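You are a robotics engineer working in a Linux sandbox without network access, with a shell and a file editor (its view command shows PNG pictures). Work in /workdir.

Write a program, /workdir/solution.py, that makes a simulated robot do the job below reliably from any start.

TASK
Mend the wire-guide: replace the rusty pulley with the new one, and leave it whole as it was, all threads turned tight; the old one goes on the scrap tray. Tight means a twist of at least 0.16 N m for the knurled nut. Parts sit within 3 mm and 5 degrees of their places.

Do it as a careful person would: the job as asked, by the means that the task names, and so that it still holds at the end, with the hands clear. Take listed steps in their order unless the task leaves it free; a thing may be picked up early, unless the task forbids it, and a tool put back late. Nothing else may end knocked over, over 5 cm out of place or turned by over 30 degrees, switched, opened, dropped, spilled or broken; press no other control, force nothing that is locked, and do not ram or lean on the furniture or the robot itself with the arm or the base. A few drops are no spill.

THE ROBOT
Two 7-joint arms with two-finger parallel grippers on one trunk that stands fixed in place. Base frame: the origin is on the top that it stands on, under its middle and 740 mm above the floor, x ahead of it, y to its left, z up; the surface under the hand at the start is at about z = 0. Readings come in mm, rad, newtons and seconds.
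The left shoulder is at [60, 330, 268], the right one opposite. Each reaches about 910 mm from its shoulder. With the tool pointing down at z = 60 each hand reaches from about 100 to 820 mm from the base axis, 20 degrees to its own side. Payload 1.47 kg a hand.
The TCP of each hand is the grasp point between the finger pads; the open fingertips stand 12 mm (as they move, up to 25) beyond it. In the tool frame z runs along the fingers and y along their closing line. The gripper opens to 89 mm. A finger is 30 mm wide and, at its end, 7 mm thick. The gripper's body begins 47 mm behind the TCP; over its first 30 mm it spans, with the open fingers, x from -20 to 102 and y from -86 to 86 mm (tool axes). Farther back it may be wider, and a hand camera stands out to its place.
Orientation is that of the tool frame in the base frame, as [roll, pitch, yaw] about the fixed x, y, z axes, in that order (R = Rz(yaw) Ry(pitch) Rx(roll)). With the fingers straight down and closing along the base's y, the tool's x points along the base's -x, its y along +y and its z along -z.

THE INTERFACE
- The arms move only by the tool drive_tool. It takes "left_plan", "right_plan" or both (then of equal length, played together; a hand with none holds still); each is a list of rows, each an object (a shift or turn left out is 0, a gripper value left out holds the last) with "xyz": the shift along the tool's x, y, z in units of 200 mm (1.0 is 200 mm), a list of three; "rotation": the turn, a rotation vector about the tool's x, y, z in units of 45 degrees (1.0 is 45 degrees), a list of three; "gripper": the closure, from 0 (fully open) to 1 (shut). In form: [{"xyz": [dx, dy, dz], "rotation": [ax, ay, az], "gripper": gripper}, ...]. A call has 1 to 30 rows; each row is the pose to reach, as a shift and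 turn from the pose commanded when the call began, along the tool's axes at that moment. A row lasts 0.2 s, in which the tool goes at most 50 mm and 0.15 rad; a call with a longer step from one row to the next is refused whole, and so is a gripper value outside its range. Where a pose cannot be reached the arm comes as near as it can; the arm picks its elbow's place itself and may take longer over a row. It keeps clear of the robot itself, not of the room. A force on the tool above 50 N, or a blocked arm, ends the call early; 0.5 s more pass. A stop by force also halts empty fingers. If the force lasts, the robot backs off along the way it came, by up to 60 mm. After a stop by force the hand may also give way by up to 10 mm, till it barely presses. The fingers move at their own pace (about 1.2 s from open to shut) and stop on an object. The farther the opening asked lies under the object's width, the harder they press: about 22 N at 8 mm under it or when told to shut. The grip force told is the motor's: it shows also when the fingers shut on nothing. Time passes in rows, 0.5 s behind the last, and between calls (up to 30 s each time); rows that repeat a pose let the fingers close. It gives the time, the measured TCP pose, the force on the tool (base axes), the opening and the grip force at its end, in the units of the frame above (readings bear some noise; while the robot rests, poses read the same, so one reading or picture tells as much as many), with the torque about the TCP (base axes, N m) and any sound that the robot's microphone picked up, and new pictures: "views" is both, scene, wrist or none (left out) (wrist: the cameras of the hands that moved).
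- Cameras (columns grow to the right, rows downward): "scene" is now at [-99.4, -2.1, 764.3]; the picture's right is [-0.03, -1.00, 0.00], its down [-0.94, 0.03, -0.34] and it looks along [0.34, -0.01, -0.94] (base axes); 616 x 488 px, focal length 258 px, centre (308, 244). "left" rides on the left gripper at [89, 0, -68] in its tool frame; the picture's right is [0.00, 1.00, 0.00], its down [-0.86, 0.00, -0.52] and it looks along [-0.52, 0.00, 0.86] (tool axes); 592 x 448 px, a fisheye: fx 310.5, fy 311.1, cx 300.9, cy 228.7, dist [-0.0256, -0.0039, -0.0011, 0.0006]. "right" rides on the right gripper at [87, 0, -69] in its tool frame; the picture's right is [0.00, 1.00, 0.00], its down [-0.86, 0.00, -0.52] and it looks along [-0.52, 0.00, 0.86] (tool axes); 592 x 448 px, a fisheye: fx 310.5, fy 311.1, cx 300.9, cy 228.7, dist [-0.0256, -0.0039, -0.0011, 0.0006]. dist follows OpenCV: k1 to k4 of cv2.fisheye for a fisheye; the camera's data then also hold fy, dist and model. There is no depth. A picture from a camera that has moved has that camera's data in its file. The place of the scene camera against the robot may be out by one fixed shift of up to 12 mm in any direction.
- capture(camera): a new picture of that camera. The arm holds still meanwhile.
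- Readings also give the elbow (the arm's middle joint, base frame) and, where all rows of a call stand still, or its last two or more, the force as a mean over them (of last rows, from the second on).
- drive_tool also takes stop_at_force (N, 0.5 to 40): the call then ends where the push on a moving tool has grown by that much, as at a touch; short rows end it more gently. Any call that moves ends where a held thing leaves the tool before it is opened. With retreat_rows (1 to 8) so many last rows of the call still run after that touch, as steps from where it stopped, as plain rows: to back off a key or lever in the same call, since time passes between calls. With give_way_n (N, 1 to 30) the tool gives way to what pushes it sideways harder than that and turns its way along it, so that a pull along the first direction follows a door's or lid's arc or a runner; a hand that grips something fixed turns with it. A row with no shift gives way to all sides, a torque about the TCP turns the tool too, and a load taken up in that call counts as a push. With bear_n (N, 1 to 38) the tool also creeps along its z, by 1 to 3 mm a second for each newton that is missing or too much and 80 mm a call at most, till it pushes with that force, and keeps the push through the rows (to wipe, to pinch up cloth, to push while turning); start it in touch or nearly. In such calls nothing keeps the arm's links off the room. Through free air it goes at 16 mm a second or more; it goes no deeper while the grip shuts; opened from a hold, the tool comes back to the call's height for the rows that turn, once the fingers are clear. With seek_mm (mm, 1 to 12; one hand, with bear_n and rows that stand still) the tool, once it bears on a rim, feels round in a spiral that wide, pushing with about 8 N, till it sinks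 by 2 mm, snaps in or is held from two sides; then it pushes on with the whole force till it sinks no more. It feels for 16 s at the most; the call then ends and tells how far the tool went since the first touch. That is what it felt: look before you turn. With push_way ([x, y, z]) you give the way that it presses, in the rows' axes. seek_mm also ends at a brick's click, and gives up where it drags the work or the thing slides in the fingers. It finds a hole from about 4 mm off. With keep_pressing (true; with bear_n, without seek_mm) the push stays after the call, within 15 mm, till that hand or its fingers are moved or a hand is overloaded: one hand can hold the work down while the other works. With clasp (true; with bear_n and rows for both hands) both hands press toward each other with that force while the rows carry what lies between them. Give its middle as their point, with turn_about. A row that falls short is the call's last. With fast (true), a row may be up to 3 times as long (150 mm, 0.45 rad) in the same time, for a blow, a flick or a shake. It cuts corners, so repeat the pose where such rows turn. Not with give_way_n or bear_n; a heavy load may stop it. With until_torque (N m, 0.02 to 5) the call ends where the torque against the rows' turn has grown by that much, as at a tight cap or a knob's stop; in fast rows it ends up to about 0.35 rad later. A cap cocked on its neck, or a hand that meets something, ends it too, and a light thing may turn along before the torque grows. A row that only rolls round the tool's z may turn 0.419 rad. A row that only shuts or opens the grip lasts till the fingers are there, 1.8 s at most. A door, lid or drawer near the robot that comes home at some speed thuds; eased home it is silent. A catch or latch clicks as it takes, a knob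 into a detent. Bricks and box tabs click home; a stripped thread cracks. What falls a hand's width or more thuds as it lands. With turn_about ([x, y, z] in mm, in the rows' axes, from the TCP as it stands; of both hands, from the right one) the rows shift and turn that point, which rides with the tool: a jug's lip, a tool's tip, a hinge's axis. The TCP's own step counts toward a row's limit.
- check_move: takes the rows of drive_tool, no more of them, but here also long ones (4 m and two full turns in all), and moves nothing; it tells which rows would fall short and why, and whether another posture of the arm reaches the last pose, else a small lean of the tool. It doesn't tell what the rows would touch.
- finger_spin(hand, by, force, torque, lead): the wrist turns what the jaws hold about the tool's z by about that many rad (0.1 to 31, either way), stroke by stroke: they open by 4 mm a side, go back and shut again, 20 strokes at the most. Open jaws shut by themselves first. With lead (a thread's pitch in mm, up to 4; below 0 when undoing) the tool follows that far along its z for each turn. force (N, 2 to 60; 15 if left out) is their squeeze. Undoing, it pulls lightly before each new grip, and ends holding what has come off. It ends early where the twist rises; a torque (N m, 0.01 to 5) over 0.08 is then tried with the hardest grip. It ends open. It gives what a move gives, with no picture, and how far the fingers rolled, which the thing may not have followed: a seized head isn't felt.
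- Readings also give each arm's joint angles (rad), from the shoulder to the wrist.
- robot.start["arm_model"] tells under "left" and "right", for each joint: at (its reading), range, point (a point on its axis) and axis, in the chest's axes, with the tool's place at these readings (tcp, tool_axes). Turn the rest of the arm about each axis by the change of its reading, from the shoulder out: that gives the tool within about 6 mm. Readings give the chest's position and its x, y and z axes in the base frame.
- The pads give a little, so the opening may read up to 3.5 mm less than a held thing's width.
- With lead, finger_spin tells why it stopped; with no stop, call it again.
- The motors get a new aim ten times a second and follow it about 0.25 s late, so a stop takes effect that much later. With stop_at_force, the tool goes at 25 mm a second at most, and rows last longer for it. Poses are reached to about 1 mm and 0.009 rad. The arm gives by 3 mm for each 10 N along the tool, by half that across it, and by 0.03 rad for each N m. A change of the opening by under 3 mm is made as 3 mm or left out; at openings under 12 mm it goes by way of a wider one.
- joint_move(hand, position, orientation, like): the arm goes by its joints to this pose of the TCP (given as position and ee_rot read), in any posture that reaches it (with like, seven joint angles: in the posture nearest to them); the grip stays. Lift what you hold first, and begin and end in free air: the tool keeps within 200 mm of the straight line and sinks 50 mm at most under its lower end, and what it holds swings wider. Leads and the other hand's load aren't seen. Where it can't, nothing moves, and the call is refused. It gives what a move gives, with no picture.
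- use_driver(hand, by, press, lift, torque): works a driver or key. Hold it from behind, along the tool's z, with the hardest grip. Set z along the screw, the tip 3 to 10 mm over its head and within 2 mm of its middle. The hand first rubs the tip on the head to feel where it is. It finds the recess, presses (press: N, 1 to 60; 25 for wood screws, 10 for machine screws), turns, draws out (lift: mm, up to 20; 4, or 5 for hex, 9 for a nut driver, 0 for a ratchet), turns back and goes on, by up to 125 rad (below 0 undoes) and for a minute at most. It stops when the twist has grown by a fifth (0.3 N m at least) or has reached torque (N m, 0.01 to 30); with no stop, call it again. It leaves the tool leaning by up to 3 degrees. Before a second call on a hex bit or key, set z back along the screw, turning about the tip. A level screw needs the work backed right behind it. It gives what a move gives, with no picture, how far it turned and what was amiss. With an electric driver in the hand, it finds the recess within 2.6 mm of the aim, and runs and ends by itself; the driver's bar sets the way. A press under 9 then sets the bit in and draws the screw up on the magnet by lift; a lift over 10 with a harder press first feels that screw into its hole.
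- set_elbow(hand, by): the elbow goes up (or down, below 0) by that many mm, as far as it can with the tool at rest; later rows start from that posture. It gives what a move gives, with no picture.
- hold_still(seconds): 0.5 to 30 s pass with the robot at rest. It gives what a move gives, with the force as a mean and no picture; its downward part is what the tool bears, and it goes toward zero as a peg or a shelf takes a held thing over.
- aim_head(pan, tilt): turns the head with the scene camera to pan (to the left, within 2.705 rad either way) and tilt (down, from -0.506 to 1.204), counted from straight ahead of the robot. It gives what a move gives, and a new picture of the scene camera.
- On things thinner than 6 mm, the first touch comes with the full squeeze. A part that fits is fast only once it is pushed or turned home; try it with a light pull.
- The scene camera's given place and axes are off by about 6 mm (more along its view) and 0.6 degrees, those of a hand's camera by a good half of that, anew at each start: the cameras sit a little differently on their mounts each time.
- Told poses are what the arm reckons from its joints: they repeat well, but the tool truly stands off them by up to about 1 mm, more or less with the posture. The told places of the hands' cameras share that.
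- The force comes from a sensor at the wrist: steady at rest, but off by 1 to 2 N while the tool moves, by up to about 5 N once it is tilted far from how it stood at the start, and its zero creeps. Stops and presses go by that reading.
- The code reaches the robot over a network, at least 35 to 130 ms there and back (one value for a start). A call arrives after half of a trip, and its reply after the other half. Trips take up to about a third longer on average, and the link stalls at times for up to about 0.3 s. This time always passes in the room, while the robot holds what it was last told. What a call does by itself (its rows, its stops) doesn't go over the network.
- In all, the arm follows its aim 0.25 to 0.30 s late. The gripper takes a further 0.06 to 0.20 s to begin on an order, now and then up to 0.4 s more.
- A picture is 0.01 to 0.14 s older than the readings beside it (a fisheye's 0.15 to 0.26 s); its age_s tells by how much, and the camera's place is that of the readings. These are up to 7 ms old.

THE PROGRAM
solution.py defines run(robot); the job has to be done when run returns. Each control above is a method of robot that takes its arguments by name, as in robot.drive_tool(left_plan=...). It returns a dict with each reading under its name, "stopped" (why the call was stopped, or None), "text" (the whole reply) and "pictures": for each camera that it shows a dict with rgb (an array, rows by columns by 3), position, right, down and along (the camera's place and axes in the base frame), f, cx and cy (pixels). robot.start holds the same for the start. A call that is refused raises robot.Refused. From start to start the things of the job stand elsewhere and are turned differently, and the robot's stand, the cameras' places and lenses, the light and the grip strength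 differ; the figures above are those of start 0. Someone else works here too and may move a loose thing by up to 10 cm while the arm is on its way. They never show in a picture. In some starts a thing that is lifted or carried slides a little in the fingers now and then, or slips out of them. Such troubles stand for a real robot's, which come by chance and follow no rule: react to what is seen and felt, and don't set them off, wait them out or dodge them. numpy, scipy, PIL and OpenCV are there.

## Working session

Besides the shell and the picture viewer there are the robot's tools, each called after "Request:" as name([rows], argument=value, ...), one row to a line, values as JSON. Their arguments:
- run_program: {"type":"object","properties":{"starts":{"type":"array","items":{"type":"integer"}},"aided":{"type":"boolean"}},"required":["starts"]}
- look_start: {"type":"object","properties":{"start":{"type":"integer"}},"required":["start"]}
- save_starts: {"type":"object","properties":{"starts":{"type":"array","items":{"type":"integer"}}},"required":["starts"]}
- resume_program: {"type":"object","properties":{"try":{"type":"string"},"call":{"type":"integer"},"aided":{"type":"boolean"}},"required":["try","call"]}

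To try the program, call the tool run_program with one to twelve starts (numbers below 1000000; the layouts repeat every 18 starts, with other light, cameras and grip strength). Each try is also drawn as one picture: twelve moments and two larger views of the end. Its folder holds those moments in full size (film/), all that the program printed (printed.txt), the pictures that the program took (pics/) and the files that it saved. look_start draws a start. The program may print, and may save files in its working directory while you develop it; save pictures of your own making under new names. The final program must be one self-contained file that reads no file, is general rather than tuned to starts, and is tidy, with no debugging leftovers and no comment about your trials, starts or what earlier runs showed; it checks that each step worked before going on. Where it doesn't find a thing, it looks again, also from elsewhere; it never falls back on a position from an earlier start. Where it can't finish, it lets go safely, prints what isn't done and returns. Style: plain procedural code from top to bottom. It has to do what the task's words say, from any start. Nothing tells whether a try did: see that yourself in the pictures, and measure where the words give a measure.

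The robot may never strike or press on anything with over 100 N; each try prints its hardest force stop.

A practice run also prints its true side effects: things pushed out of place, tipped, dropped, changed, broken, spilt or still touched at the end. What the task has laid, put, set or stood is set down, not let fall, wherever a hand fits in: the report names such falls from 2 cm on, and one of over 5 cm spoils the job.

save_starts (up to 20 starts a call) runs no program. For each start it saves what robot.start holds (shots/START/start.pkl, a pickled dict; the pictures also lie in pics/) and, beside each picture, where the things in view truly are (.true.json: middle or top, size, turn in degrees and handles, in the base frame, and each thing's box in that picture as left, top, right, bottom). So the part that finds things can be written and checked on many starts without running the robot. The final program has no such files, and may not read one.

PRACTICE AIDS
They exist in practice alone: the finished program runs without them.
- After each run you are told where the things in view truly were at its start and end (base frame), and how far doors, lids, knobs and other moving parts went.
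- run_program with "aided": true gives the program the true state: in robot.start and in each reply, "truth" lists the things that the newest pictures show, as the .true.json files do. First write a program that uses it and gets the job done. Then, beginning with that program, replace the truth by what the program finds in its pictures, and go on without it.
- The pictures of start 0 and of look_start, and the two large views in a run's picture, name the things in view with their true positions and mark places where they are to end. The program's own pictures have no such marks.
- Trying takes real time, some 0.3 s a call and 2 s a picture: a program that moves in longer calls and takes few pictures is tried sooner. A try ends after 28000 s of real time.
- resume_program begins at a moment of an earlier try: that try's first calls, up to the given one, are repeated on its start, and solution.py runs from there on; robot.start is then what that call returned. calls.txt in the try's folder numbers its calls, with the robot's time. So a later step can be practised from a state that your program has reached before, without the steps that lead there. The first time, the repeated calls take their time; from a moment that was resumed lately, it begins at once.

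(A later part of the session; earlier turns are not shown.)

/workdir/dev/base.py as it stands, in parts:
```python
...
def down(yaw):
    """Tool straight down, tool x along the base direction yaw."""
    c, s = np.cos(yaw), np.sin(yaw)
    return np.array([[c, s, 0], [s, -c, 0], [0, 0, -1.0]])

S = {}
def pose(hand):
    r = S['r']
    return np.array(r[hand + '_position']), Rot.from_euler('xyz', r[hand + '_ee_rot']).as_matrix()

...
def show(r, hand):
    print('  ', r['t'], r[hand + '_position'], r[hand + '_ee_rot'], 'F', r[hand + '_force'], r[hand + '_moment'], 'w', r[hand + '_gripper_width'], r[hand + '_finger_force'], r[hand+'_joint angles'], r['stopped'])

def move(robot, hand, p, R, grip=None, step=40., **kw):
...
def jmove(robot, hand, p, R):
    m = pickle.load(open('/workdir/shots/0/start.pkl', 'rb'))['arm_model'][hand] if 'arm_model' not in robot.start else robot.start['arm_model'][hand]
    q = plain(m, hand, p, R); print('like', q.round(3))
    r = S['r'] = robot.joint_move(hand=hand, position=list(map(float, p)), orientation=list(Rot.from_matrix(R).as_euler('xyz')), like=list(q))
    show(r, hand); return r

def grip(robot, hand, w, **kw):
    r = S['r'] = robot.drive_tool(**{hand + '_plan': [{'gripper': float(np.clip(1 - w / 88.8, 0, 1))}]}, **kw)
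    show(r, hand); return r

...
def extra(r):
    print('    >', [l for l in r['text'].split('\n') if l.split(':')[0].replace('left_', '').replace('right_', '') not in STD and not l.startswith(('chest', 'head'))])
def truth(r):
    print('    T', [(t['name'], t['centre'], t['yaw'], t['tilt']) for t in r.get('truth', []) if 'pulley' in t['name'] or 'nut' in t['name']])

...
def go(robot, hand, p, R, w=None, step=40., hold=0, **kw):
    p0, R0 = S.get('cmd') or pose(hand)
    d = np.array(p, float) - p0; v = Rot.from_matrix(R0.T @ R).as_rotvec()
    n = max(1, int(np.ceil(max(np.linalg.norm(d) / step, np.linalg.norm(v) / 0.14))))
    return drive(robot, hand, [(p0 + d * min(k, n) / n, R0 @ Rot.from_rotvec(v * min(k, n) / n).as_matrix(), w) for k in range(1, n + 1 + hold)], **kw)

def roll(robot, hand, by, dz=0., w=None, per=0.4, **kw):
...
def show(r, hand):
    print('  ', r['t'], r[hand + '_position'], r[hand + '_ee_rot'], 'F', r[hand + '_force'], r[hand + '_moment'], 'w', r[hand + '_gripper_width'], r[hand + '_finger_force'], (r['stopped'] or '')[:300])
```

View /workdir/pics/a.png

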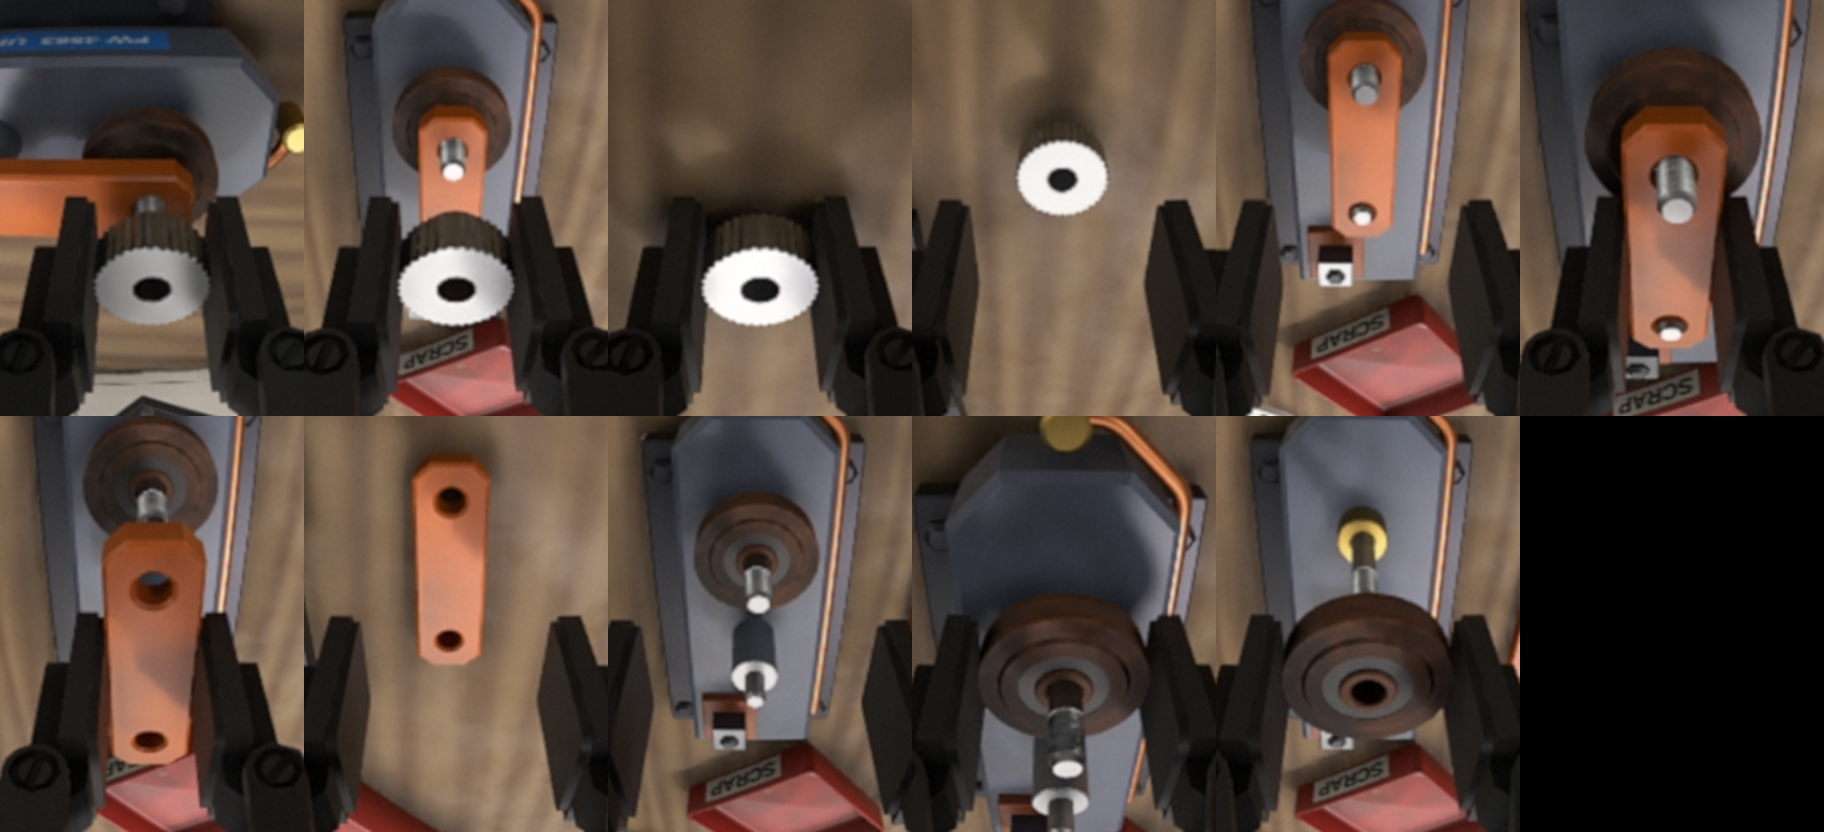

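```bash
cd /workdir; sed -i 's/\[:300\])/[:60])/' dev/base.py; cat dev/base.py > solution.py; cat >> solution.py <<'EOF'
def run(robot):
    S['r'] = robot.hold_still(seconds=0.5)
    def snap(c='right'):
        r = robot.capture(camera=c); truth(r); return r
    D = down(np.pi/2); H='right'
    S['cmd'] = (np.array([170., 70, 140]), D)
    for dx, dy in [(3, 0), (1.5, 0), (0, 1.5), (-0.8, 0)]:
        print('pulley off', dx, dy)
        go(robot, H, [170 + dx, 69.5 + dy, 126], D, step=5)
        go(robot, H, [170 + dx, 69.5 + dy, 108], D, step=1.5, stop_at_force=5)
        go(robot, H, [170 + dx, 69.5 + dy, 126], D, step=5)
    go(robot, H, [172.5, 69.5, 122], D, step=5)
    r = go(robot, H, [172.5, 69.5, 122], D, hold=2, bear_n=8, seek_mm=4); extra(r); S['cmd'] = None
    go(robot, H, [170, 69.5, 78], D, step=3, stop_at_force=5)
    snap()
    grip(robot, H, 56)
    go(robot, H, [170, 70, 140], D)
    go(robot, H, [269.5, -10, 140], D, 40)
    go(robot, H, [269.5, -10, 27], D)
    grip(robot, H, 10)
    go(robot, H, [269.5, -10, 140], D)
    go(robot, H, [170, 44, 140], D); snap()
    for dx, dy, a in [(1.5, 0, 0), (0, 1.5, 0), (0, 0, 0.04), (0, 0, 0)]:
        print('bridge off', dx, dy, a)
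        go(robot, H, [170 + dx, 44 + dy, 126], down(np.pi / 2 + a), step=5)
        go(robot, H, [170 + dx, 44 + dy, 95], down(np.pi / 2 + a), step=1.5, stop_at_force=5)
        if dx or dy or a: go(robot, H, [170 + dx, 44 + dy, 126], down(np.pi / 2 + a), step=5)
    grip(robot, H, 40); snap()
    go(robot, H, [170, 44, 140], D)
    go(robot, H, [270, 120, 140], D, 45)
    go(robot, H, [270, 120, 28], D)
    grip(robot, H, 10)
    go(robot, H, [270, 120, 140], D)
    go(robot, H, [170, 70, 140], D); snap()
    roll(robot, H, -np.pi / 2)
    go(robot, H, [170, 70, 126], down(np.pi))
    go(robot, H, [170, 70, 110], down(np.pi), step=1, stop_at_force=4); snap()
    roll(robot, H, np.pi, dz=0.625); snap()
    p, R = S['cmd']
    go(robot, H, p + [0, 0, 3], R, hold=1)
    go(robot, H, p, R, hold=1)
EOF
```

```text
(no output)
```

Request:
resume_program(try="007_start0", call=102, aided=true)

```text
start 0: the program ran to its end; ended at 232 s after 53 calls; force stops 0; side effects: wh nut is still touched; picture: runs/008_start0/film.png
truly, at the start (base frame, mm): new pulley middle [74.0, 225.0, 7.0], turned 178.0 degrees; pulley bridge middle [170.0, 44.0, 77.0], turned -90.0 degrees; knurled nut middle [170.0, 70.0, 92.0], turned -90.0 degrees; rusty pulley middle [170.0, 70.0, 65.0], turned -90.0 degrees; scrap tray middle [203.0, -198.0, 14.0], turned -145.0 degrees; leaflet middle [474.0, 82.0, 133.0], turned -86.0 degrees; guide wheel carton middle [545.0, 500.0, 25.0], turned -82.0 degrees
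truly, at the end (base frame, mm): pulley spacer middle [170.0, 70.0, 52.0], turned -90.0 degrees; new pulley middle [74.0, 225.0, 7.0], turned 178.0 degrees; pulley bridge middle [170.0, 44.0, 77.0], turned -90.0 degrees; knurled nut middle [170.0, 70.0, 99.0], turned 176.0 degrees; rusty pulley middle [170.0, 70.0, 65.0], turned -90.0 degrees; scrap tray middle [203.0, -198.0, 14.0], turned -145.0 degrees; leaflet middle [474.0, 82.0, 133.0], turned -86.0 degrees
.05, -0.02] w 22.1 21.7 stopped in row 8 (right hand): the force on the tool changed
   212.3 [169.8, 44.4, 119.3] [3.14, 0.002, 1.578] F [0.5, 0.2, 0.4] [-0.03, 0.08, 0.0] w 40.4 0.2 
    T [('pulley spacer', [170.0, 70.0, 52.0], -90.0, 0), ('new pulley', [74.0, 225.0, 7.0], 178.0, 0), ('pulley bridge', [170.0, 44.0, 77.0], -90.0, 0), ('knurled nut', [270.0, 120.0, 10.0], -93.0, 0), ('rusty pulley', [170.0, 70.0, 65.0], -90.0, 0)]
   213.3 [168.9, 43.6, 139.8] [-3.14, -0.002, 1.569] F [-0.5, 0.0, 0.8] [0.01, -0.05, 0.02] w 40.4 0.1 
   215.6 [268.9, 119.6, 139.0] [-3.138, -0.003, 1.567] F [0.4, -0.3, 0.2] [0.06, 0.08, 0.01] w 45.6 0.0 
   217.6 [270.1, 119.2, 27.5] [-3.138, -0.003, 1.567] F [0.2, 0.3, 0.3] [-0.05, 0.03, 0.01] w 45.6 0.0 
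   219.8 [269.7, 119.8, 27.8] [-3.138, -0.005, 1.567] F [0.7, 0.9, 2.9] [0.01, -0.02, -0.02] w 28.1 21.4 
   221.2 [269.0, 119.2, 139.4] [-3.137, -0.003, 1.567] F [0.2, 0.0, -0.1] [0.01, 0.03, 0.0] w 28.1 22.1 
   222.6 [169.2, 69.5, 138.9] [-3.138, -0.003, 1.567] F [0.6, -0.2, -0.2] [0.03, 0.09, 0.0] w 28.1 21.6 
    T [('pulley spacer', [170.0, 70.0, 52.0], -90.0, 0), ('new pulley', [74.0, 225.0, 7.0], 178.0, 0), ('pulley bridge', [170.0, 44.0, 77.0], -90.0, 0), ('knurled nut', [169.0, 69.0, 121.0], -93.0, 0), ('rusty pulley', [170.0, 70.0, 65.0], -90.0, 0)]
   224.1 [169.7, 69.8, 138.7] [-3.138, -0.005, 3.14] F [0.6, -0.4, 0.2] [0.06, 0.1, -0.01] w 28.1 22.2 
   224.9 [169.3, 69.9, 124.9] [3.141, -0.007, 3.138] F [-0.2, 0.1, 0.2] [-0.01, -0.02, 0.0] w 28.1 21.7 
   227.2 [169.7, 70.0, 117.9] [3.14, -0.005, 3.136] F [0.2, -0.1, 0.7] [0.0, 0.03, 0.0] w 28.1 22.1 stopped in row 9 (right hand): the force on the tool changed
    T [('pulley spacer', [170.0, 70.0, 52.0], -90.0, 0), ('new pulley', [74.0, 225.0, 7.0], 178.0, 0), ('pulley bridge', [170.0, 44.0, 77.0], -90.0, 0), ('knurled nut', [170.0, 70.0, 99.0], -4.0, 0), ('rusty pulley', [170.0, 70.0, 65.0], -90.0, 0)]
   229.7 [170.2, 70.0, 117.5] [-3.14, 0.002, -0.007] F [3.4, -0.1, 0.2] [0.02, 0.08, -0.03] w 28.1 21.7 
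    T [('pulley spacer', [170.0, 70.0, 52.0], -90.0, 0), ('new pulley', [74.0, 225.0, 7.0], 178.0, 0), ('pulley bridge', [170.0, 44.0, 77.0], -90.0, 0), ('knurled nut', [170.0, 70.0, 99.0], 176.0, 0), ('rusty pulley', [170.0, 70.0, 65.0], -90.0, 0)]
   230.8 [170.2, 70.0, 117.5] [-3.138, 0.002, -0.005] F [4.9, 4.1, -7.6] [0.06, 0.01, -0.02] w 28.1 21.9 
   231.9 [170.2, 70.0, 117.5] [-3.14, 0.002, -0.005] F [3.5, 0.2, 0.1] [0.01, 0.06, -0.02] w 28.1 22.3
```

```bash
cd /workdir; sed -e "s/('new pulley[^)]*), //; s/('pulley spacer[^)]*), //" runs/008_start0/printed.txt | cut -c1-190 | awk '!/ 12[56]\.[0-9]\] | 1(39|40)\.[0-9]\] /'
```

```text
pulley off 3 0
   163.4 [172.9, 69.6, 118.6] [3.14, -0.002, 1.572] F [0.3, 0.3, 0.5] [-0.02, 0.06, 0.01] w 42.0 21.7 stopped in row 8 (right hand): the force on the tool changed
pulley off 1.5 0
   167.6 [171.1, 69.1, 117.7] [3.141, -0.002, 1.572] F [-1.1, 0.6, 0.0] [-0.01, 0.08, 0.0] w 42.0 22.2 stopped in row 9 (right hand): the force on the tool changed
pulley off 0 1.5
   171.7 [170.4, 70.4, 117.4] [3.14, 0.007, 1.562] F [0.0, -0.2, -0.4] [-0.04, 0.03, 0.01] w 42.0 22.1 stopped in row 8 (right hand): the force on the tool changed
pulley off -0.8 0
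   176.5 [169.6, 69.6, 108.2] [3.14, -0.002, 1.571] F [0.7, -0.2, -0.5] [0.01, 0.06, 0.01] w 42.0 21.7 
   179.2 [172.8, 69.7, 122.2] [-3.141, 0.0, 1.571] F [0.5, 0.4, -0.8] [-0.05, 0.08, 0.01] w 42.0 22.2 
   186.1 [170.1, 69.2, 80.9] [3.142, -0.011, 1.578] F [-0.2, 0.2, 1.2] [-0.01, 0.01, 0.01] w 42.0 22.0 stopped in row 3 (right hand): it sank and bears again, or i
    > ['left_mean force: [0.04, 0.48, -0.27]', 'right_mean force: [0.31, 0.08, 3.85]', "right joints allow a turn about the tool's z of: [3.316, -3.491]", 'the right tool went since the firs
   187.2 [170.1, 69.4, 80.8] [3.14, -0.011, 1.578] F [-0.1, -0.2, 1.3] [-0.03, 0.05, 0.01] w 42.0 21.6 stopped in row 1 (right hand): the force on the tool changed
    T [('pulley bridge', [269.0, -10.0, 5.0], -90.0, 0), ('knurled nut', [270.0, 120.0, 10.0], -93.0, 0), ('rusty pulley', [170.0, 70.0, 65.0], -90.0, 0)]
   188.3 [170.1, 69.4, 80.8] [3.14, -0.009, 1.578] F [0.2, 0.1, 0.5] [0.01, 0.04, 0.01] w 55.9 0.1 
   192.0 [269.4, -9.9, 26.3] [-3.138, -0.002, 1.571] F [0.1, 0.7, 0.3] [-0.09, 0.0, 0.01] w 40.0 0.1 
   193.4 [269.3, -10.1, 26.3] [-3.138, -0.002, 1.569] F [0.1, -0.4, 1.6] [-0.1, 0.06, -0.01] w 22.1 21.7 
    T [('pulley bridge', [169.0, 44.0, 119.0], -90.0, 0), ('knurled nut', [270.0, 120.0, 10.0], -93.0, 0), ('rusty pulley', [170.0, 70.0, 65.0], -90.0, 0)]
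bridge off 1.5 0 0
   199.3 [171.9, 44.2, 120.4] [-3.138, -0.004, 1.571] F [-0.2, 0.5, 1.2] [0.0, 0.07, 0.02] w 22.1 22.0 stopped in row 7 (right hand): the force on the tool changed
bridge off 0 1.5 0
   202.9 [169.7, 45.0, 119.5] [3.138, 0.0, 1.569] F [0.5, -0.5, 0.3] [-0.04, 0.06, 0.01] w 22.1 22.1 stopped in row 6 (right hand): the force on the tool changed
bridge off 0 0 0.04
   207.0 [170.6, 44.0, 117.9] [3.141, 0.002, 1.608] F [0.9, -0.1, -1.0] [-0.05, 0.08, -0.01] w 22.1 22.1 stopped in row 8 (right hand): the force on the tool changed
   208.1 [169.2, 44.3, 127.2] [-3.142, 0.0, 1.616] F [0.5, -0.3, -0.7] [0.04, 0.08, 0.0] w 22.1 22.0 
bridge off 0 0 0
   211.1 [169.5, 44.1, 118.2] [3.14, 0.002, 1.578] F [1.0, -0.4, -1.0] [-0.03, 0.05, -0.02] w 22.1 21.7 stopped in row 8 (right hand): the force on the tool changed
   212.3 [169.8, 44.4, 119.3] [3.14, 0.002, 1.578] F [0.5, 0.2, 0.4] [-0.03, 0.08, 0.0] w 40.4 0.2 
    T [('pulley bridge', [170.0, 44.0, 77.0], -90.0, 0), ('knurled nut', [270.0, 120.0, 10.0], -93.0, 0), ('rusty pulley', [170.0, 70.0, 65.0], -90.0, 0)]
   217.6 [270.1, 119.2, 27.5] [-3.138, -0.003, 1.567] F [0.2, 0.3, 0.3] [-0.05, 0.03, 0.01] w 45.6 0.0 
   219.8 [269.7, 119.8, 27.8] [-3.138, -0.005, 1.567] F [0.7, 0.9, 2.9] [0.01, -0.02, -0.02] w 28.1 21.4 
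   222.6 [169.2, 69.5, 138.9] [-3.138, -0.003, 1.567] F [0.6, -0.2, -0.2] [0.03, 0.09, 0.0] w 28.1 21.6 
    T [('pulley bridge', [170.0, 44.0, 77.0], -90.0, 0), ('knurled nut', [169.0, 69.0, 121.0], -93.0, 0), ('rusty pulley', [170.0, 70.0, 65.0], -90.0, 0)]
   224.1 [169.7, 69.8, 138.7] [-3.138, -0.005, 3.14] F [0.6, -0.4, 0.2] [0.06, 0.1, -0.01] w 28.1 22.2 
   224.9 [169.3, 69.9, 124.9] [3.141, -0.007, 3.138] F [-0.2, 0.1, 0.2] [-0.01, -0.02, 0.0] w 28.1 21.7 
   227.2 [169.7, 70.0, 117.9] [3.14, -0.005, 3.136] F [0.2, -0.1, 0.7] [0.0, 0.03, 0.0] w 28.1 22.1 stopped in row 9 (right hand): the force on the tool changed
    T [('pulley bridge', [170.0, 44.0, 77.0], -90.0, 0), ('knurled nut', [170.0, 70.0, 99.0], -4.0, 0), ('rusty pulley', [170.0, 70.0, 65.0], -90.0, 0)]
   229.7 [170.2, 70.0, 117.5] [-3.14, 0.002, -0.007] F [3.4, -0.1, 0.2] [0.02, 0.08, -0.03] w 28.1 21.7 
    T [('pulley bridge', [170.0, 44.0, 77.0], -90.0, 0), ('knurled nut', [170.0, 70.0, 99.0], 176.0, 0), ('rusty pulley', [170.0, 70.0, 65.0], -90.0, 0)]
   230.8 [170.2, 70.0, 117.5] [-3.138, 0.002, -0.005] F [4.9, 4.1, -7.6] [0.06, 0.01, -0.02] w 28.1 21.9 
   231.9 [170.2, 70.0, 117.5] [-3.14, 0.002, -0.005] F [3.5, 0.2, 0.1] [0.01, 0.06, -0.02] w 28.1 22.3 
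```

```bash
cd /workdir; grep -m1 "went since" runs/008_start0/printed.txt | cut -c150-; tail -1 runs/008_start0/calls.txt; cat dev/base.py > solution.py; cat >> solution.py <<'EOF'
def run(robot):
    S['r'] = robot.hold_still(seconds=0.5)
    def snap(c='right'):
        r = robot.capture(camera=c); truth(r); return r
    D = down(np.pi/2); H='right'
    S['cmd'] = (np.array([170., 70, 117.5]), down(0))
    for k in range(16):
        grip(robot, H, 36)
        roll(robot, H, -np.pi, w=10)
        r = roll(robot, H, np.pi, dz=0.625, per=0.3, until_torque=0.09)
        if r['stopped']: break
    print('K', k); extra(r)
    for k in range(12):
        r = roll(robot, H, 0.05)
    snap()
    r = S['r'] = robot.finger_spin(hand='right', by=1, force=60, lead=1.25, torque=0.3); show(r, 'right'); extra(r)
    snap()
EOF
```

```text
91]", 'the right tool went since the first touch: [-2.8, -1.6, -37.6]', 'stopped in row 3 (right hand): it sank and bears again, or is held from two sides; the commanded pose is now the measured one']
155 231.9 s drive_tool
```

Request:
resume_program(try="008_start0", call=155, aided=true)

```text
start 0: the program ran to its end; ended at 341 s after 49 calls; force stops 0; side effects: none; picture: runs/009_start0/film.png
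truly, at the start (base frame, mm): new pulley middle [74.0, 225.0, 7.0], turned 178.0 degrees; pulley bridge middle [170.0, 44.0, 77.0], turned -90.0 degrees; knurled nut middle [170.0, 70.0, 92.0], turned -90.0 degrees; rusty pulley middle [170.0, 70.0, 65.0], turned -90.0 degrees; scrap tray middle [203.0, -198.0, 14.0], turned -145.0 degrees; leaflet middle [474.0, 82.0, 133.0], turned -86.0 degrees; guide wheel carton middle [545.0, 500.0, 25.0], turned -82.0 degrees
truly, at the end (base frame, mm): pulley spacer middle [170.0, 70.0, 52.0], turned -90.0 degrees; new pulley middle [74.0, 225.0, 7.0], turned 178.0 degrees; pulley bridge middle [170.0, 44.0, 77.0], turned -90.0 degrees; knurled nut middle [170.0, 70.0, 92.0], turned -5.0 degrees; rusty pulley middle [170.0, 70.0, 65.0], turned -90.0 degrees; scrap tray middle [203.0, -198.0, 14.0], turned -145.0 degrees; leaflet middle [474.0, 82.0, 133.0], turned -86.0 degrees
08.6 [169.6, 69.9, 111.8] [-3.14, 0.0, 0.0] F [-0.1, 0.2, 0.5] [-0.01, -0.01, 0.02] w 36.4 0.0 
   311.9 [169.5, 70.0, 111.4] [-3.141, 0.0, 3.137] F [-0.3, -0.1, 0.7] [0.01, -0.05, 0.04] w 27.6 21.9 
   314.7 [169.7, 70.1, 110.5] [3.14, 0.0, 0.334] F [-0.8, -0.1, 1.0] [-0.05, 0.07, -0.14] w 27.1 22.0 stopped in row 11 (right hand): the torque grew by the amoun
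K 10
    > ["right joints allow a turn about the tool's z of: [2.094, -4.014]", 'stopped in row 11 (right hand): the torque grew by the amount asked; the commanded pose is now the measured one']
   315.5 [170.0, 70.2, 110.5] [3.14, 0.002, 0.298] F [-2.3, -0.1, 1.2] [0.0, 0.02, 0.27] w 26.8 21.5 
   316.3 [170.1, 70.2, 110.5] [3.14, 0.0, 0.248] F [-0.5, 0.4, 0.7] [-0.05, 0.05, 0.31] w 27.1 21.6 
   317.1 [170.1, 70.2, 110.4] [3.14, 0.0, 0.203] F [0.0, 0.0, 0.9] [-0.01, 0.04, 0.28] w 27.1 22.6 
   318.0 [170.2, 70.2, 110.4] [3.139, 0.0, 0.154] F [0.2, 0.0, 0.5] [-0.02, 0.01, 0.33] w 27.1 21.7 
   318.8 [170.1, 70.2, 110.4] [3.14, 0.0, 0.098] F [0.1, -0.3, 1.1] [0.01, 0.01, 0.33] w 27.6 22.1 
   319.6 [170.1, 70.2, 110.4] [3.14, 0.0, 0.046] F [0.4, 0.0, 0.6] [0.0, 0.04, 0.28] w 27.6 21.4 
   320.4 [170.1, 70.2, 110.3] [3.14, 0.0, 0.0] F [0.0, -0.3, 0.5] [0.04, -0.01, 0.24] w 27.6 22.1 
   321.2 [170.1, 70.2, 110.3] [3.14, 0.0, -0.054] F [-0.1, -0.3, 0.6] [0.04, -0.02, 0.22] w 28.1 21.9 
   322.1 [170.0, 70.2, 110.3] [3.14, 0.0, -0.107] F [0.5, -0.2, 0.8] [0.02, 0.07, 0.18] w 28.1 21.9 
   322.9 [170.0, 70.2, 110.2] [3.14, 0.0, -0.155] F [-0.2, -0.1, 0.5] [0.01, -0.03, 0.15] w 27.6 22.1 
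   323.7 [170.0, 70.2, 110.2] [3.14, 0.0, -0.208] F [-0.3, -0.1, 0.8] [0.03, -0.05, 0.11] w 27.6 22.0 
   324.5 [170.0, 70.2, 110.2] [3.14, 0.0, -0.258] F [-0.3, 0.3, 0.7] [-0.02, -0.04, 0.08] w 27.6 22.0 
    T [('pulley spacer', [170.0, 70.0, 52.0], -90.0, 0), ('new pulley', [74.0, 225.0, 7.0], 178.0, 0), ('pulley bridge', [170.0, 44.0, 77.0], -90.0, 0), ('knurled nut', [170.0, 70.0, 92.0], -5.0, 0), ('rusty pulley', [170.0, 70.0, 65.0], -90.0, 0)]
   340.6 [169.9, 69.9, 109.7] [3.14, -0.002, -1.25] F [0.2, -0.1, 0.9] [0.04, 0.02, 0.02] w 41.5 0.1 
    > ['left_mean force: [-0.43, 0.51, -0.37]', 'right_mean force: [0.01, -0.12, 0.79]', 'fingers rolled: 0.995', 'strokes: 2']
    T [('pulley spacer', [170.0, 70.0, 52.0], -90.0, 0), ('new pulley', [74.0, 225.0, 7.0], 178.0, 0), ('pulley bridge', [170.0, 44.0, 77.0], -90.0, 0), ('knurled nut', [170.0, 70.0, 92.0], -5.0, 0), ('rusty pulley', [170.0, 70.0, 65.0], -90.0, 0)]
```

```bash
cd /workdir; grep -B4 -A13 '^K' runs/009_start0/printed.txt | cut -c1-290
```

```text
   307.6 [170.6, 69.8, 111.7] [-3.14, 0.0, -0.009] F [2.7, 1.2, 1.0] [-0.01, -0.08, 0.04] w 27.6 22.1 
   308.6 [169.6, 69.9, 111.8] [-3.14, 0.0, 0.0] F [-0.1, 0.2, 0.5] [-0.01, -0.01, 0.02] w 36.4 0.0 
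   311.9 [169.5, 70.0, 111.4] [-3.141, 0.0, 3.137] F [-0.3, -0.1, 0.7] [0.01, -0.05, 0.04] w 27.6 21.9 
   314.7 [169.7, 70.1, 110.5] [3.14, 0.0, 0.334] F [-0.8, -0.1, 1.0] [-0.05, 0.07, -0.14] w 27.1 22.0 stopped in row 11 (right hand): the torque grew by the amoun
K 10
    > ["right joints allow a turn about the tool's z of: [2.094, -4.014]", 'stopped in row 11 (right hand): the torque grew by the amount asked; the commanded pose is now the measured one']
   315.5 [170.0, 70.2, 110.5] [3.14, 0.002, 0.298] F [-2.3, -0.1, 1.2] [0.0, 0.02, 0.27] w 26.8 21.5 
   316.3 [170.1, 70.2, 110.5] [3.14, 0.0, 0.248] F [-0.5, 0.4, 0.7] [-0.05, 0.05, 0.31] w 27.1 21.6 
   317.1 [170.1, 70.2, 110.4] [3.14, 0.0, 0.203] F [0.0, 0.0, 0.9] [-0.01, 0.04, 0.28] w 27.1 22.6 
   318.0 [170.2, 70.2, 110.4] [3.139, 0.0, 0.154] F [0.2, 0.0, 0.5] [-0.02, 0.01, 0.33] w 27.1 21.7 
   318.8 [170.1, 70.2, 110.4] [3.14, 0.0, 0.098] F [0.1, -0.3, 1.1] [0.01, 0.01, 0.33] w 27.6 22.1 
   319.6 [170.1, 70.2, 110.4] [3.14, 0.0, 0.046] F [0.4, 0.0, 0.6] [0.0, 0.04, 0.28] w 27.6 21.4 
   320.4 [170.1, 70.2, 110.3] [3.14, 0.0, 0.0] F [0.0, -0.3, 0.5] [0.04, -0.01, 0.24] w 27.6 22.1 
   321.2 [170.1, 70.2, 110.3] [3.14, 0.0, -0.054] F [-0.1, -0.3, 0.6] [0.04, -0.02, 0.22] w 28.1 21.9 
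   322.1 [170.0, 70.2, 110.3] [3.14, 0.0, -0.107] F [0.5, -0.2, 0.8] [0.02, 0.07, 0.18] w 28.1 21.9 
   322.9 [170.0, 70.2, 110.2] [3.14, 0.0, -0.155] F [-0.2, -0.1, 0.5] [0.01, -0.03, 0.15] w 27.6 22.1 
   323.7 [170.0, 70.2, 110.2] [3.14, 0.0, -0.208] F [-0.3, -0.1, 0.8] [0.03, -0.05, 0.11] w 27.6 22.0 
   324.5 [170.0, 70.2, 110.2] [3.14, 0.0, -0.258] F [-0.3, 0.3, 0.7] [-0.02, -0.04, 0.08] w 27.6 22.0 
```

```bash
cd /workdir; sed -n '186,190p' runs/009_start0/calls.txt; cat dev/base.py > solution.py; cat >> solution.py <<'EOF'
def run(robot):
    S['r'] = robot.hold_still(seconds=0.5)
    def snap(c='right'):
        r = robot.capture(camera=c); print('      nut', [(t['centre'], t['yaw']) for t in r['truth'] if 'nut' in t['name']]); return r
    H='right'
    S['cmd'] = (np.array([170., 70, 111.25]), down(np.pi))
    snap()
    roll(robot, H, 2.0, dz=0.4); snap()
    for k in range(14):
        r = roll(robot, H, 0.08); snap()
        if 'sound' in r['text'] or 'heard' in r['text']: extra(r)
    grip(robot, H, 36); grip(robot, H, 10); snap()
    for k in range(8):
        r = roll(robot, H, -0.05); snap()
EOF
```

```text
186 307.6 s drive_tool
187 308.6 s drive_tool
188 311.9 s drive_tool
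189 314.7 s drive_tool
190 315.5 s drive_tool
```

Request:
resume_program(try="009_start0", call=188, aided=true)

```text
start 0: the program ran to its end; ended at 339 s after 51 calls; force stops 0; side effects: wh nut is still touched; picture: runs/010_start0/film.png
truly, at the start (base frame, mm): new pulley middle [74.0, 225.0, 7.0], turned 178.0 degrees; pulley bridge middle [170.0, 44.0, 77.0], turned -90.0 degrees; knurled nut middle [170.0, 70.0, 92.0], turned -90.0 degrees; rusty pulley middle [170.0, 70.0, 65.0], turned -90.0 degrees; scrap tray middle [203.0, -198.0, 14.0], turned -145.0 degrees; leaflet middle [474.0, 82.0, 133.0], turned -86.0 degrees; guide wheel carton middle [545.0, 500.0, 25.0], turned -82.0 degrees
truly, at the end (base frame, mm): pulley spacer middle [170.0, 70.0, 52.0], turned -90.0 degrees; new pulley middle [74.0, 225.0, 7.0], turned 178.0 degrees; pulley bridge middle [170.0, 44.0, 77.0], turned -90.0 degrees; knurled nut middle [170.0, 70.0, 92.0], turned 8.0 degrees; rusty pulley middle [170.0, 70.0, 65.0], turned -90.0 degrees; scrap tray middle [203.0, -198.0, 14.0], turned -145.0 degrees; leaflet middle [474.0, 82.0, 133.0], turned -86.0 degrees
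2, 70.1, 110.6] [-3.14, -0.003, 0.576] F [3.1, -0.4, 0.5] [0.02, 0.06, 0.05] w 27.6 22.0 
      nut [([170.0, 70.0, 92.0], 23.0)]
   321.8 [170.2, 70.1, 110.5] [-3.138, -0.003, 0.501] F [2.8, -0.1, 0.3] [-0.02, 0.01, 0.1] w 27.6 22.3 
      nut [([170.0, 70.0, 92.0], 18.0)]
   322.7 [170.3, 70.1, 110.5] [-3.14, 0.001, 0.419] F [3.4, 0.8, 0.3] [0.05, -0.04, 0.17] w 27.6 21.5 
      nut [([170.0, 70.0, 92.0], 14.0)]
   323.6 [170.3, 70.0, 110.5] [-3.14, 0.0, 0.342] F [3.2, 1.2, 0.2] [0.0, -0.04, 0.23] w 27.6 22.1 
      nut [([170.0, 70.0, 92.0], 9.0)]
   324.5 [170.3, 70.0, 110.5] [-3.14, 0.0, 0.264] F [3.3, 1.3, 0.6] [0.0, -0.06, 0.28] w 27.6 22.1 
      nut [([170.0, 70.0, 92.0], 5.0)]
   325.5 [169.9, 69.9, 110.5] [-3.14, 0.005, 0.185] F [1.9, 1.8, 0.7] [-0.02, -0.01, 0.24] w 27.6 21.8 
      nut [([170.0, 70.0, 92.0], 2.0)]
   327.2 [169.1, 70.0, 110.8] [3.141, 0.007, 0.105] F [-1.6, 0.9, 0.5] [-0.03, 0.03, 0.21] w 28.1 21.7 
      nut [([170.0, 70.0, 92.0], 2.0)]
   328.9 [170.2, 70.1, 110.7] [3.142, 0.0, 0.022] F [2.4, 0.6, 0.4] [0.0, -0.03, 0.1] w 28.1 22.3 
      nut [([170.0, 70.0, 92.0], 2.0)]
   331.0 [169.2, 70.1, 111.6] [3.142, -0.002, 0.022] F [0.0, -0.1, 0.3] [0.02, 0.0, 0.02] w 36.0 0.0 
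   332.2 [169.2, 70.0, 111.7] [3.142, -0.002, 0.022] F [0.0, -0.1, 0.5] [0.02, 0.0, 0.02] w 28.1 22.0 
      nut [([170.0, 70.0, 92.0], 2.0)]
   333.1 [169.3, 70.0, 111.4] [-3.141, -0.002, 0.063] F [0.1, 0.5, 0.5] [0.0, 0.01, -0.13] w 28.1 21.9 
      nut [([170.0, 70.0, 92.0], 2.0)]
   333.9 [169.3, 70.0, 111.1] [-3.142, -0.002, 0.112] F [0.1, 0.3, 0.7] [0.02, 0.01, -0.11] w 28.1 21.7 
      nut [([170.0, 70.0, 92.0], 2.0)]
   334.9 [169.3, 69.8, 110.8] [3.142, 0.0, 0.166] F [-0.1, -0.1, 0.5] [0.07, 0.01, -0.08] w 27.6 21.8 
      nut [([170.0, 70.0, 92.0], 2.0)]
   335.8 [169.4, 69.7, 110.8] [-3.141, 0.0, 0.213] F [-0.1, 0.1, 0.1] [0.0, -0.05, -0.04] w 27.6 22.3 
      nut [([170.0, 70.0, 92.0], 2.0)]
   336.6 [169.4, 69.7, 110.7] [3.142, 0.0, 0.264] F [-0.2, 0.3, 1.1] [-0.01, -0.03, -0.16] w 27.1 21.5 
      nut [([170.0, 70.0, 92.0], 2.0)]
   337.6 [169.5, 69.7, 110.7] [3.141, 0.0, 0.307] F [0.2, 0.2, 0.6] [0.03, 0.03, -0.25] w 26.8 21.7 
      nut [([170.0, 70.0, 92.0], 3.0)]
   338.4 [169.5, 69.7, 110.7] [3.142, 0.0, 0.361] F [-0.4, 0.5, 1.1] [0.0, -0.06, -0.23] w 26.8 21.3 
      nut [([170.0, 70.0, 92.0], 6.0)]
   339.3 [169.5, 69.7, 110.8] [-3.142, 0.0, 0.409] F [0.0, 0.6, 0.9] [-0.03, 0.0, -0.16] w 26.8 21.8 
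      nut [([170.0, 70.0, 92.0], 8.0)]
```

```bash
cd /workdir; cat $(ls -d runs/*_start0 | tail -1)/printed.txt | sed -e 's/\[1[67][0-9.]*, [67][0-9.]*, //' | paste - - | cut -c1-190 | head -16
```

```text
      nut [(93.0], 170.0)]	   314.6 110.7] [-3.141, 0.0, 1.136] F [2.7, 0.2, 0.7] [0.0, 0.01, 0.04] w 27.6 21.8 
      nut [(92.0], 55.0)]	   315.5 110.6] [3.141, -0.002, 1.054] F [2.3, 0.5, 0.6] [-0.06, -0.04, 0.04] w 27.6 21.7 
      nut [(92.0], 51.0)]	   316.4 110.6] [-3.141, -0.002, 0.979] F [2.5, 0.2, 0.7] [-0.02, 0.01, 0.04] w 27.6 21.7 
      nut [(92.0], 46.0)]	   317.3 110.6] [-3.142, -0.002, 0.892] F [2.9, 0.0, 0.8] [0.0, 0.05, 0.04] w 27.6 22.1 
      nut [(92.0], 41.0)]	   318.2 110.6] [3.141, -0.002, 0.817] F [2.6, 0.1, 0.4] [-0.01, 0.02, 0.05] w 27.6 21.5 
      nut [(92.0], 37.0)]	   319.1 110.6] [-3.14, -0.002, 0.733] F [2.5, -0.2, 0.4] [0.03, -0.02, 0.04] w 27.6 21.9 
      nut [(92.0], 32.0)]	   320.0 110.6] [-3.139, -0.002, 0.656] F [2.7, 0.1, 0.8] [-0.03, 0.01, 0.04] w 27.6 22.2 
      nut [(92.0], 27.0)]	   320.9 110.6] [-3.14, -0.003, 0.576] F [3.1, -0.4, 0.5] [0.02, 0.06, 0.05] w 27.6 22.0 
      nut [(92.0], 23.0)]	   321.8 110.5] [-3.138, -0.003, 0.501] F [2.8, -0.1, 0.3] [-0.02, 0.01, 0.1] w 27.6 22.3 
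      nut [(92.0], 18.0)]	   322.7 110.5] [-3.14, 0.001, 0.419] F [3.4, 0.8, 0.3] [0.05, -0.04, 0.17] w 27.6 21.5 
      nut [(92.0], 14.0)]	   323.6 110.5] [-3.14, 0.0, 0.342] F [3.2, 1.2, 0.2] [0.0, -0.04, 0.23] w 27.6 22.1 
      nut [(92.0], 9.0)]	   324.5 110.5] [-3.14, 0.0, 0.264] F [3.3, 1.3, 0.6] [0.0, -0.06, 0.28] w 27.6 22.1 
      nut [(92.0], 5.0)]	   325.5 110.5] [-3.14, 0.005, 0.185] F [1.9, 1.8, 0.7] [-0.02, -0.01, 0.24] w 27.6 21.8 
      nut [(92.0], 2.0)]	   327.2 110.8] [3.141, 0.007, 0.105] F [-1.6, 0.9, 0.5] [-0.03, 0.03, 0.21] w 28.1 21.7 
      nut [(92.0], 2.0)]	   328.9 110.7] [3.142, 0.0, 0.022] F [2.4, 0.6, 0.4] [0.0, -0.03, 0.1] w 28.1 22.3 
      nut [(92.0], 2.0)]	   331.0 111.6] [3.142, -0.002, 0.022] F [0.0, -0.1, 0.3] [0.02, 0.0, 0.02] w 36.0 0.0 
```

```bash
cd /workdir
cat dev/base.py > solution.py; cat >> solution.py <<'EOF'
def run(robot):
    S['r'] = robot.start
    T = {t['name']: t for t in robot.start['truth']}
    for h in ('left', 'right'):
        p, R = pose(h); move(robot, h, [p[0], p[1], 390], R)
    def high(h, az, tilt=0.26, rad=360):
        s = 1 if h == 'right' else -1
        a = s * np.radians(az)
        jmove(robot, h, [60 + rad * np.cos(a), -s * 330 + rad * np.sin(a), 390], down(a) @ Rot.from_euler('y', tilt).as_matrix())
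    high('left', -80); high('right', -80)
    robot.aim_head(pan=0, tilt=1.1)
    for h in ('left', 'right'):
        robot.capture(camera=h)
        for az in (-5, 55):
            high(h, az); robot.capture(camera=h)
        high(h, -80)
    c = np.array(T['knurled nut']['centre'])
    h = 'right' if c[1] > -50 else 'left'; s = 1 if h == 'right' else -1
    a = np.arctan2(c[1] + s * 330, c[0] - 60)
    jmove(robot, h, [c[0], c[1], 390], down(a))
    move(robot, h, [c[0], c[1], 220], down(a), views='wrist')
    for d in (0, -0.8, 0.8):
        move(robot, h, [c[0], c[1], 140], down(a + d), views='wrist')
EOF
```

```text
(no output)
```

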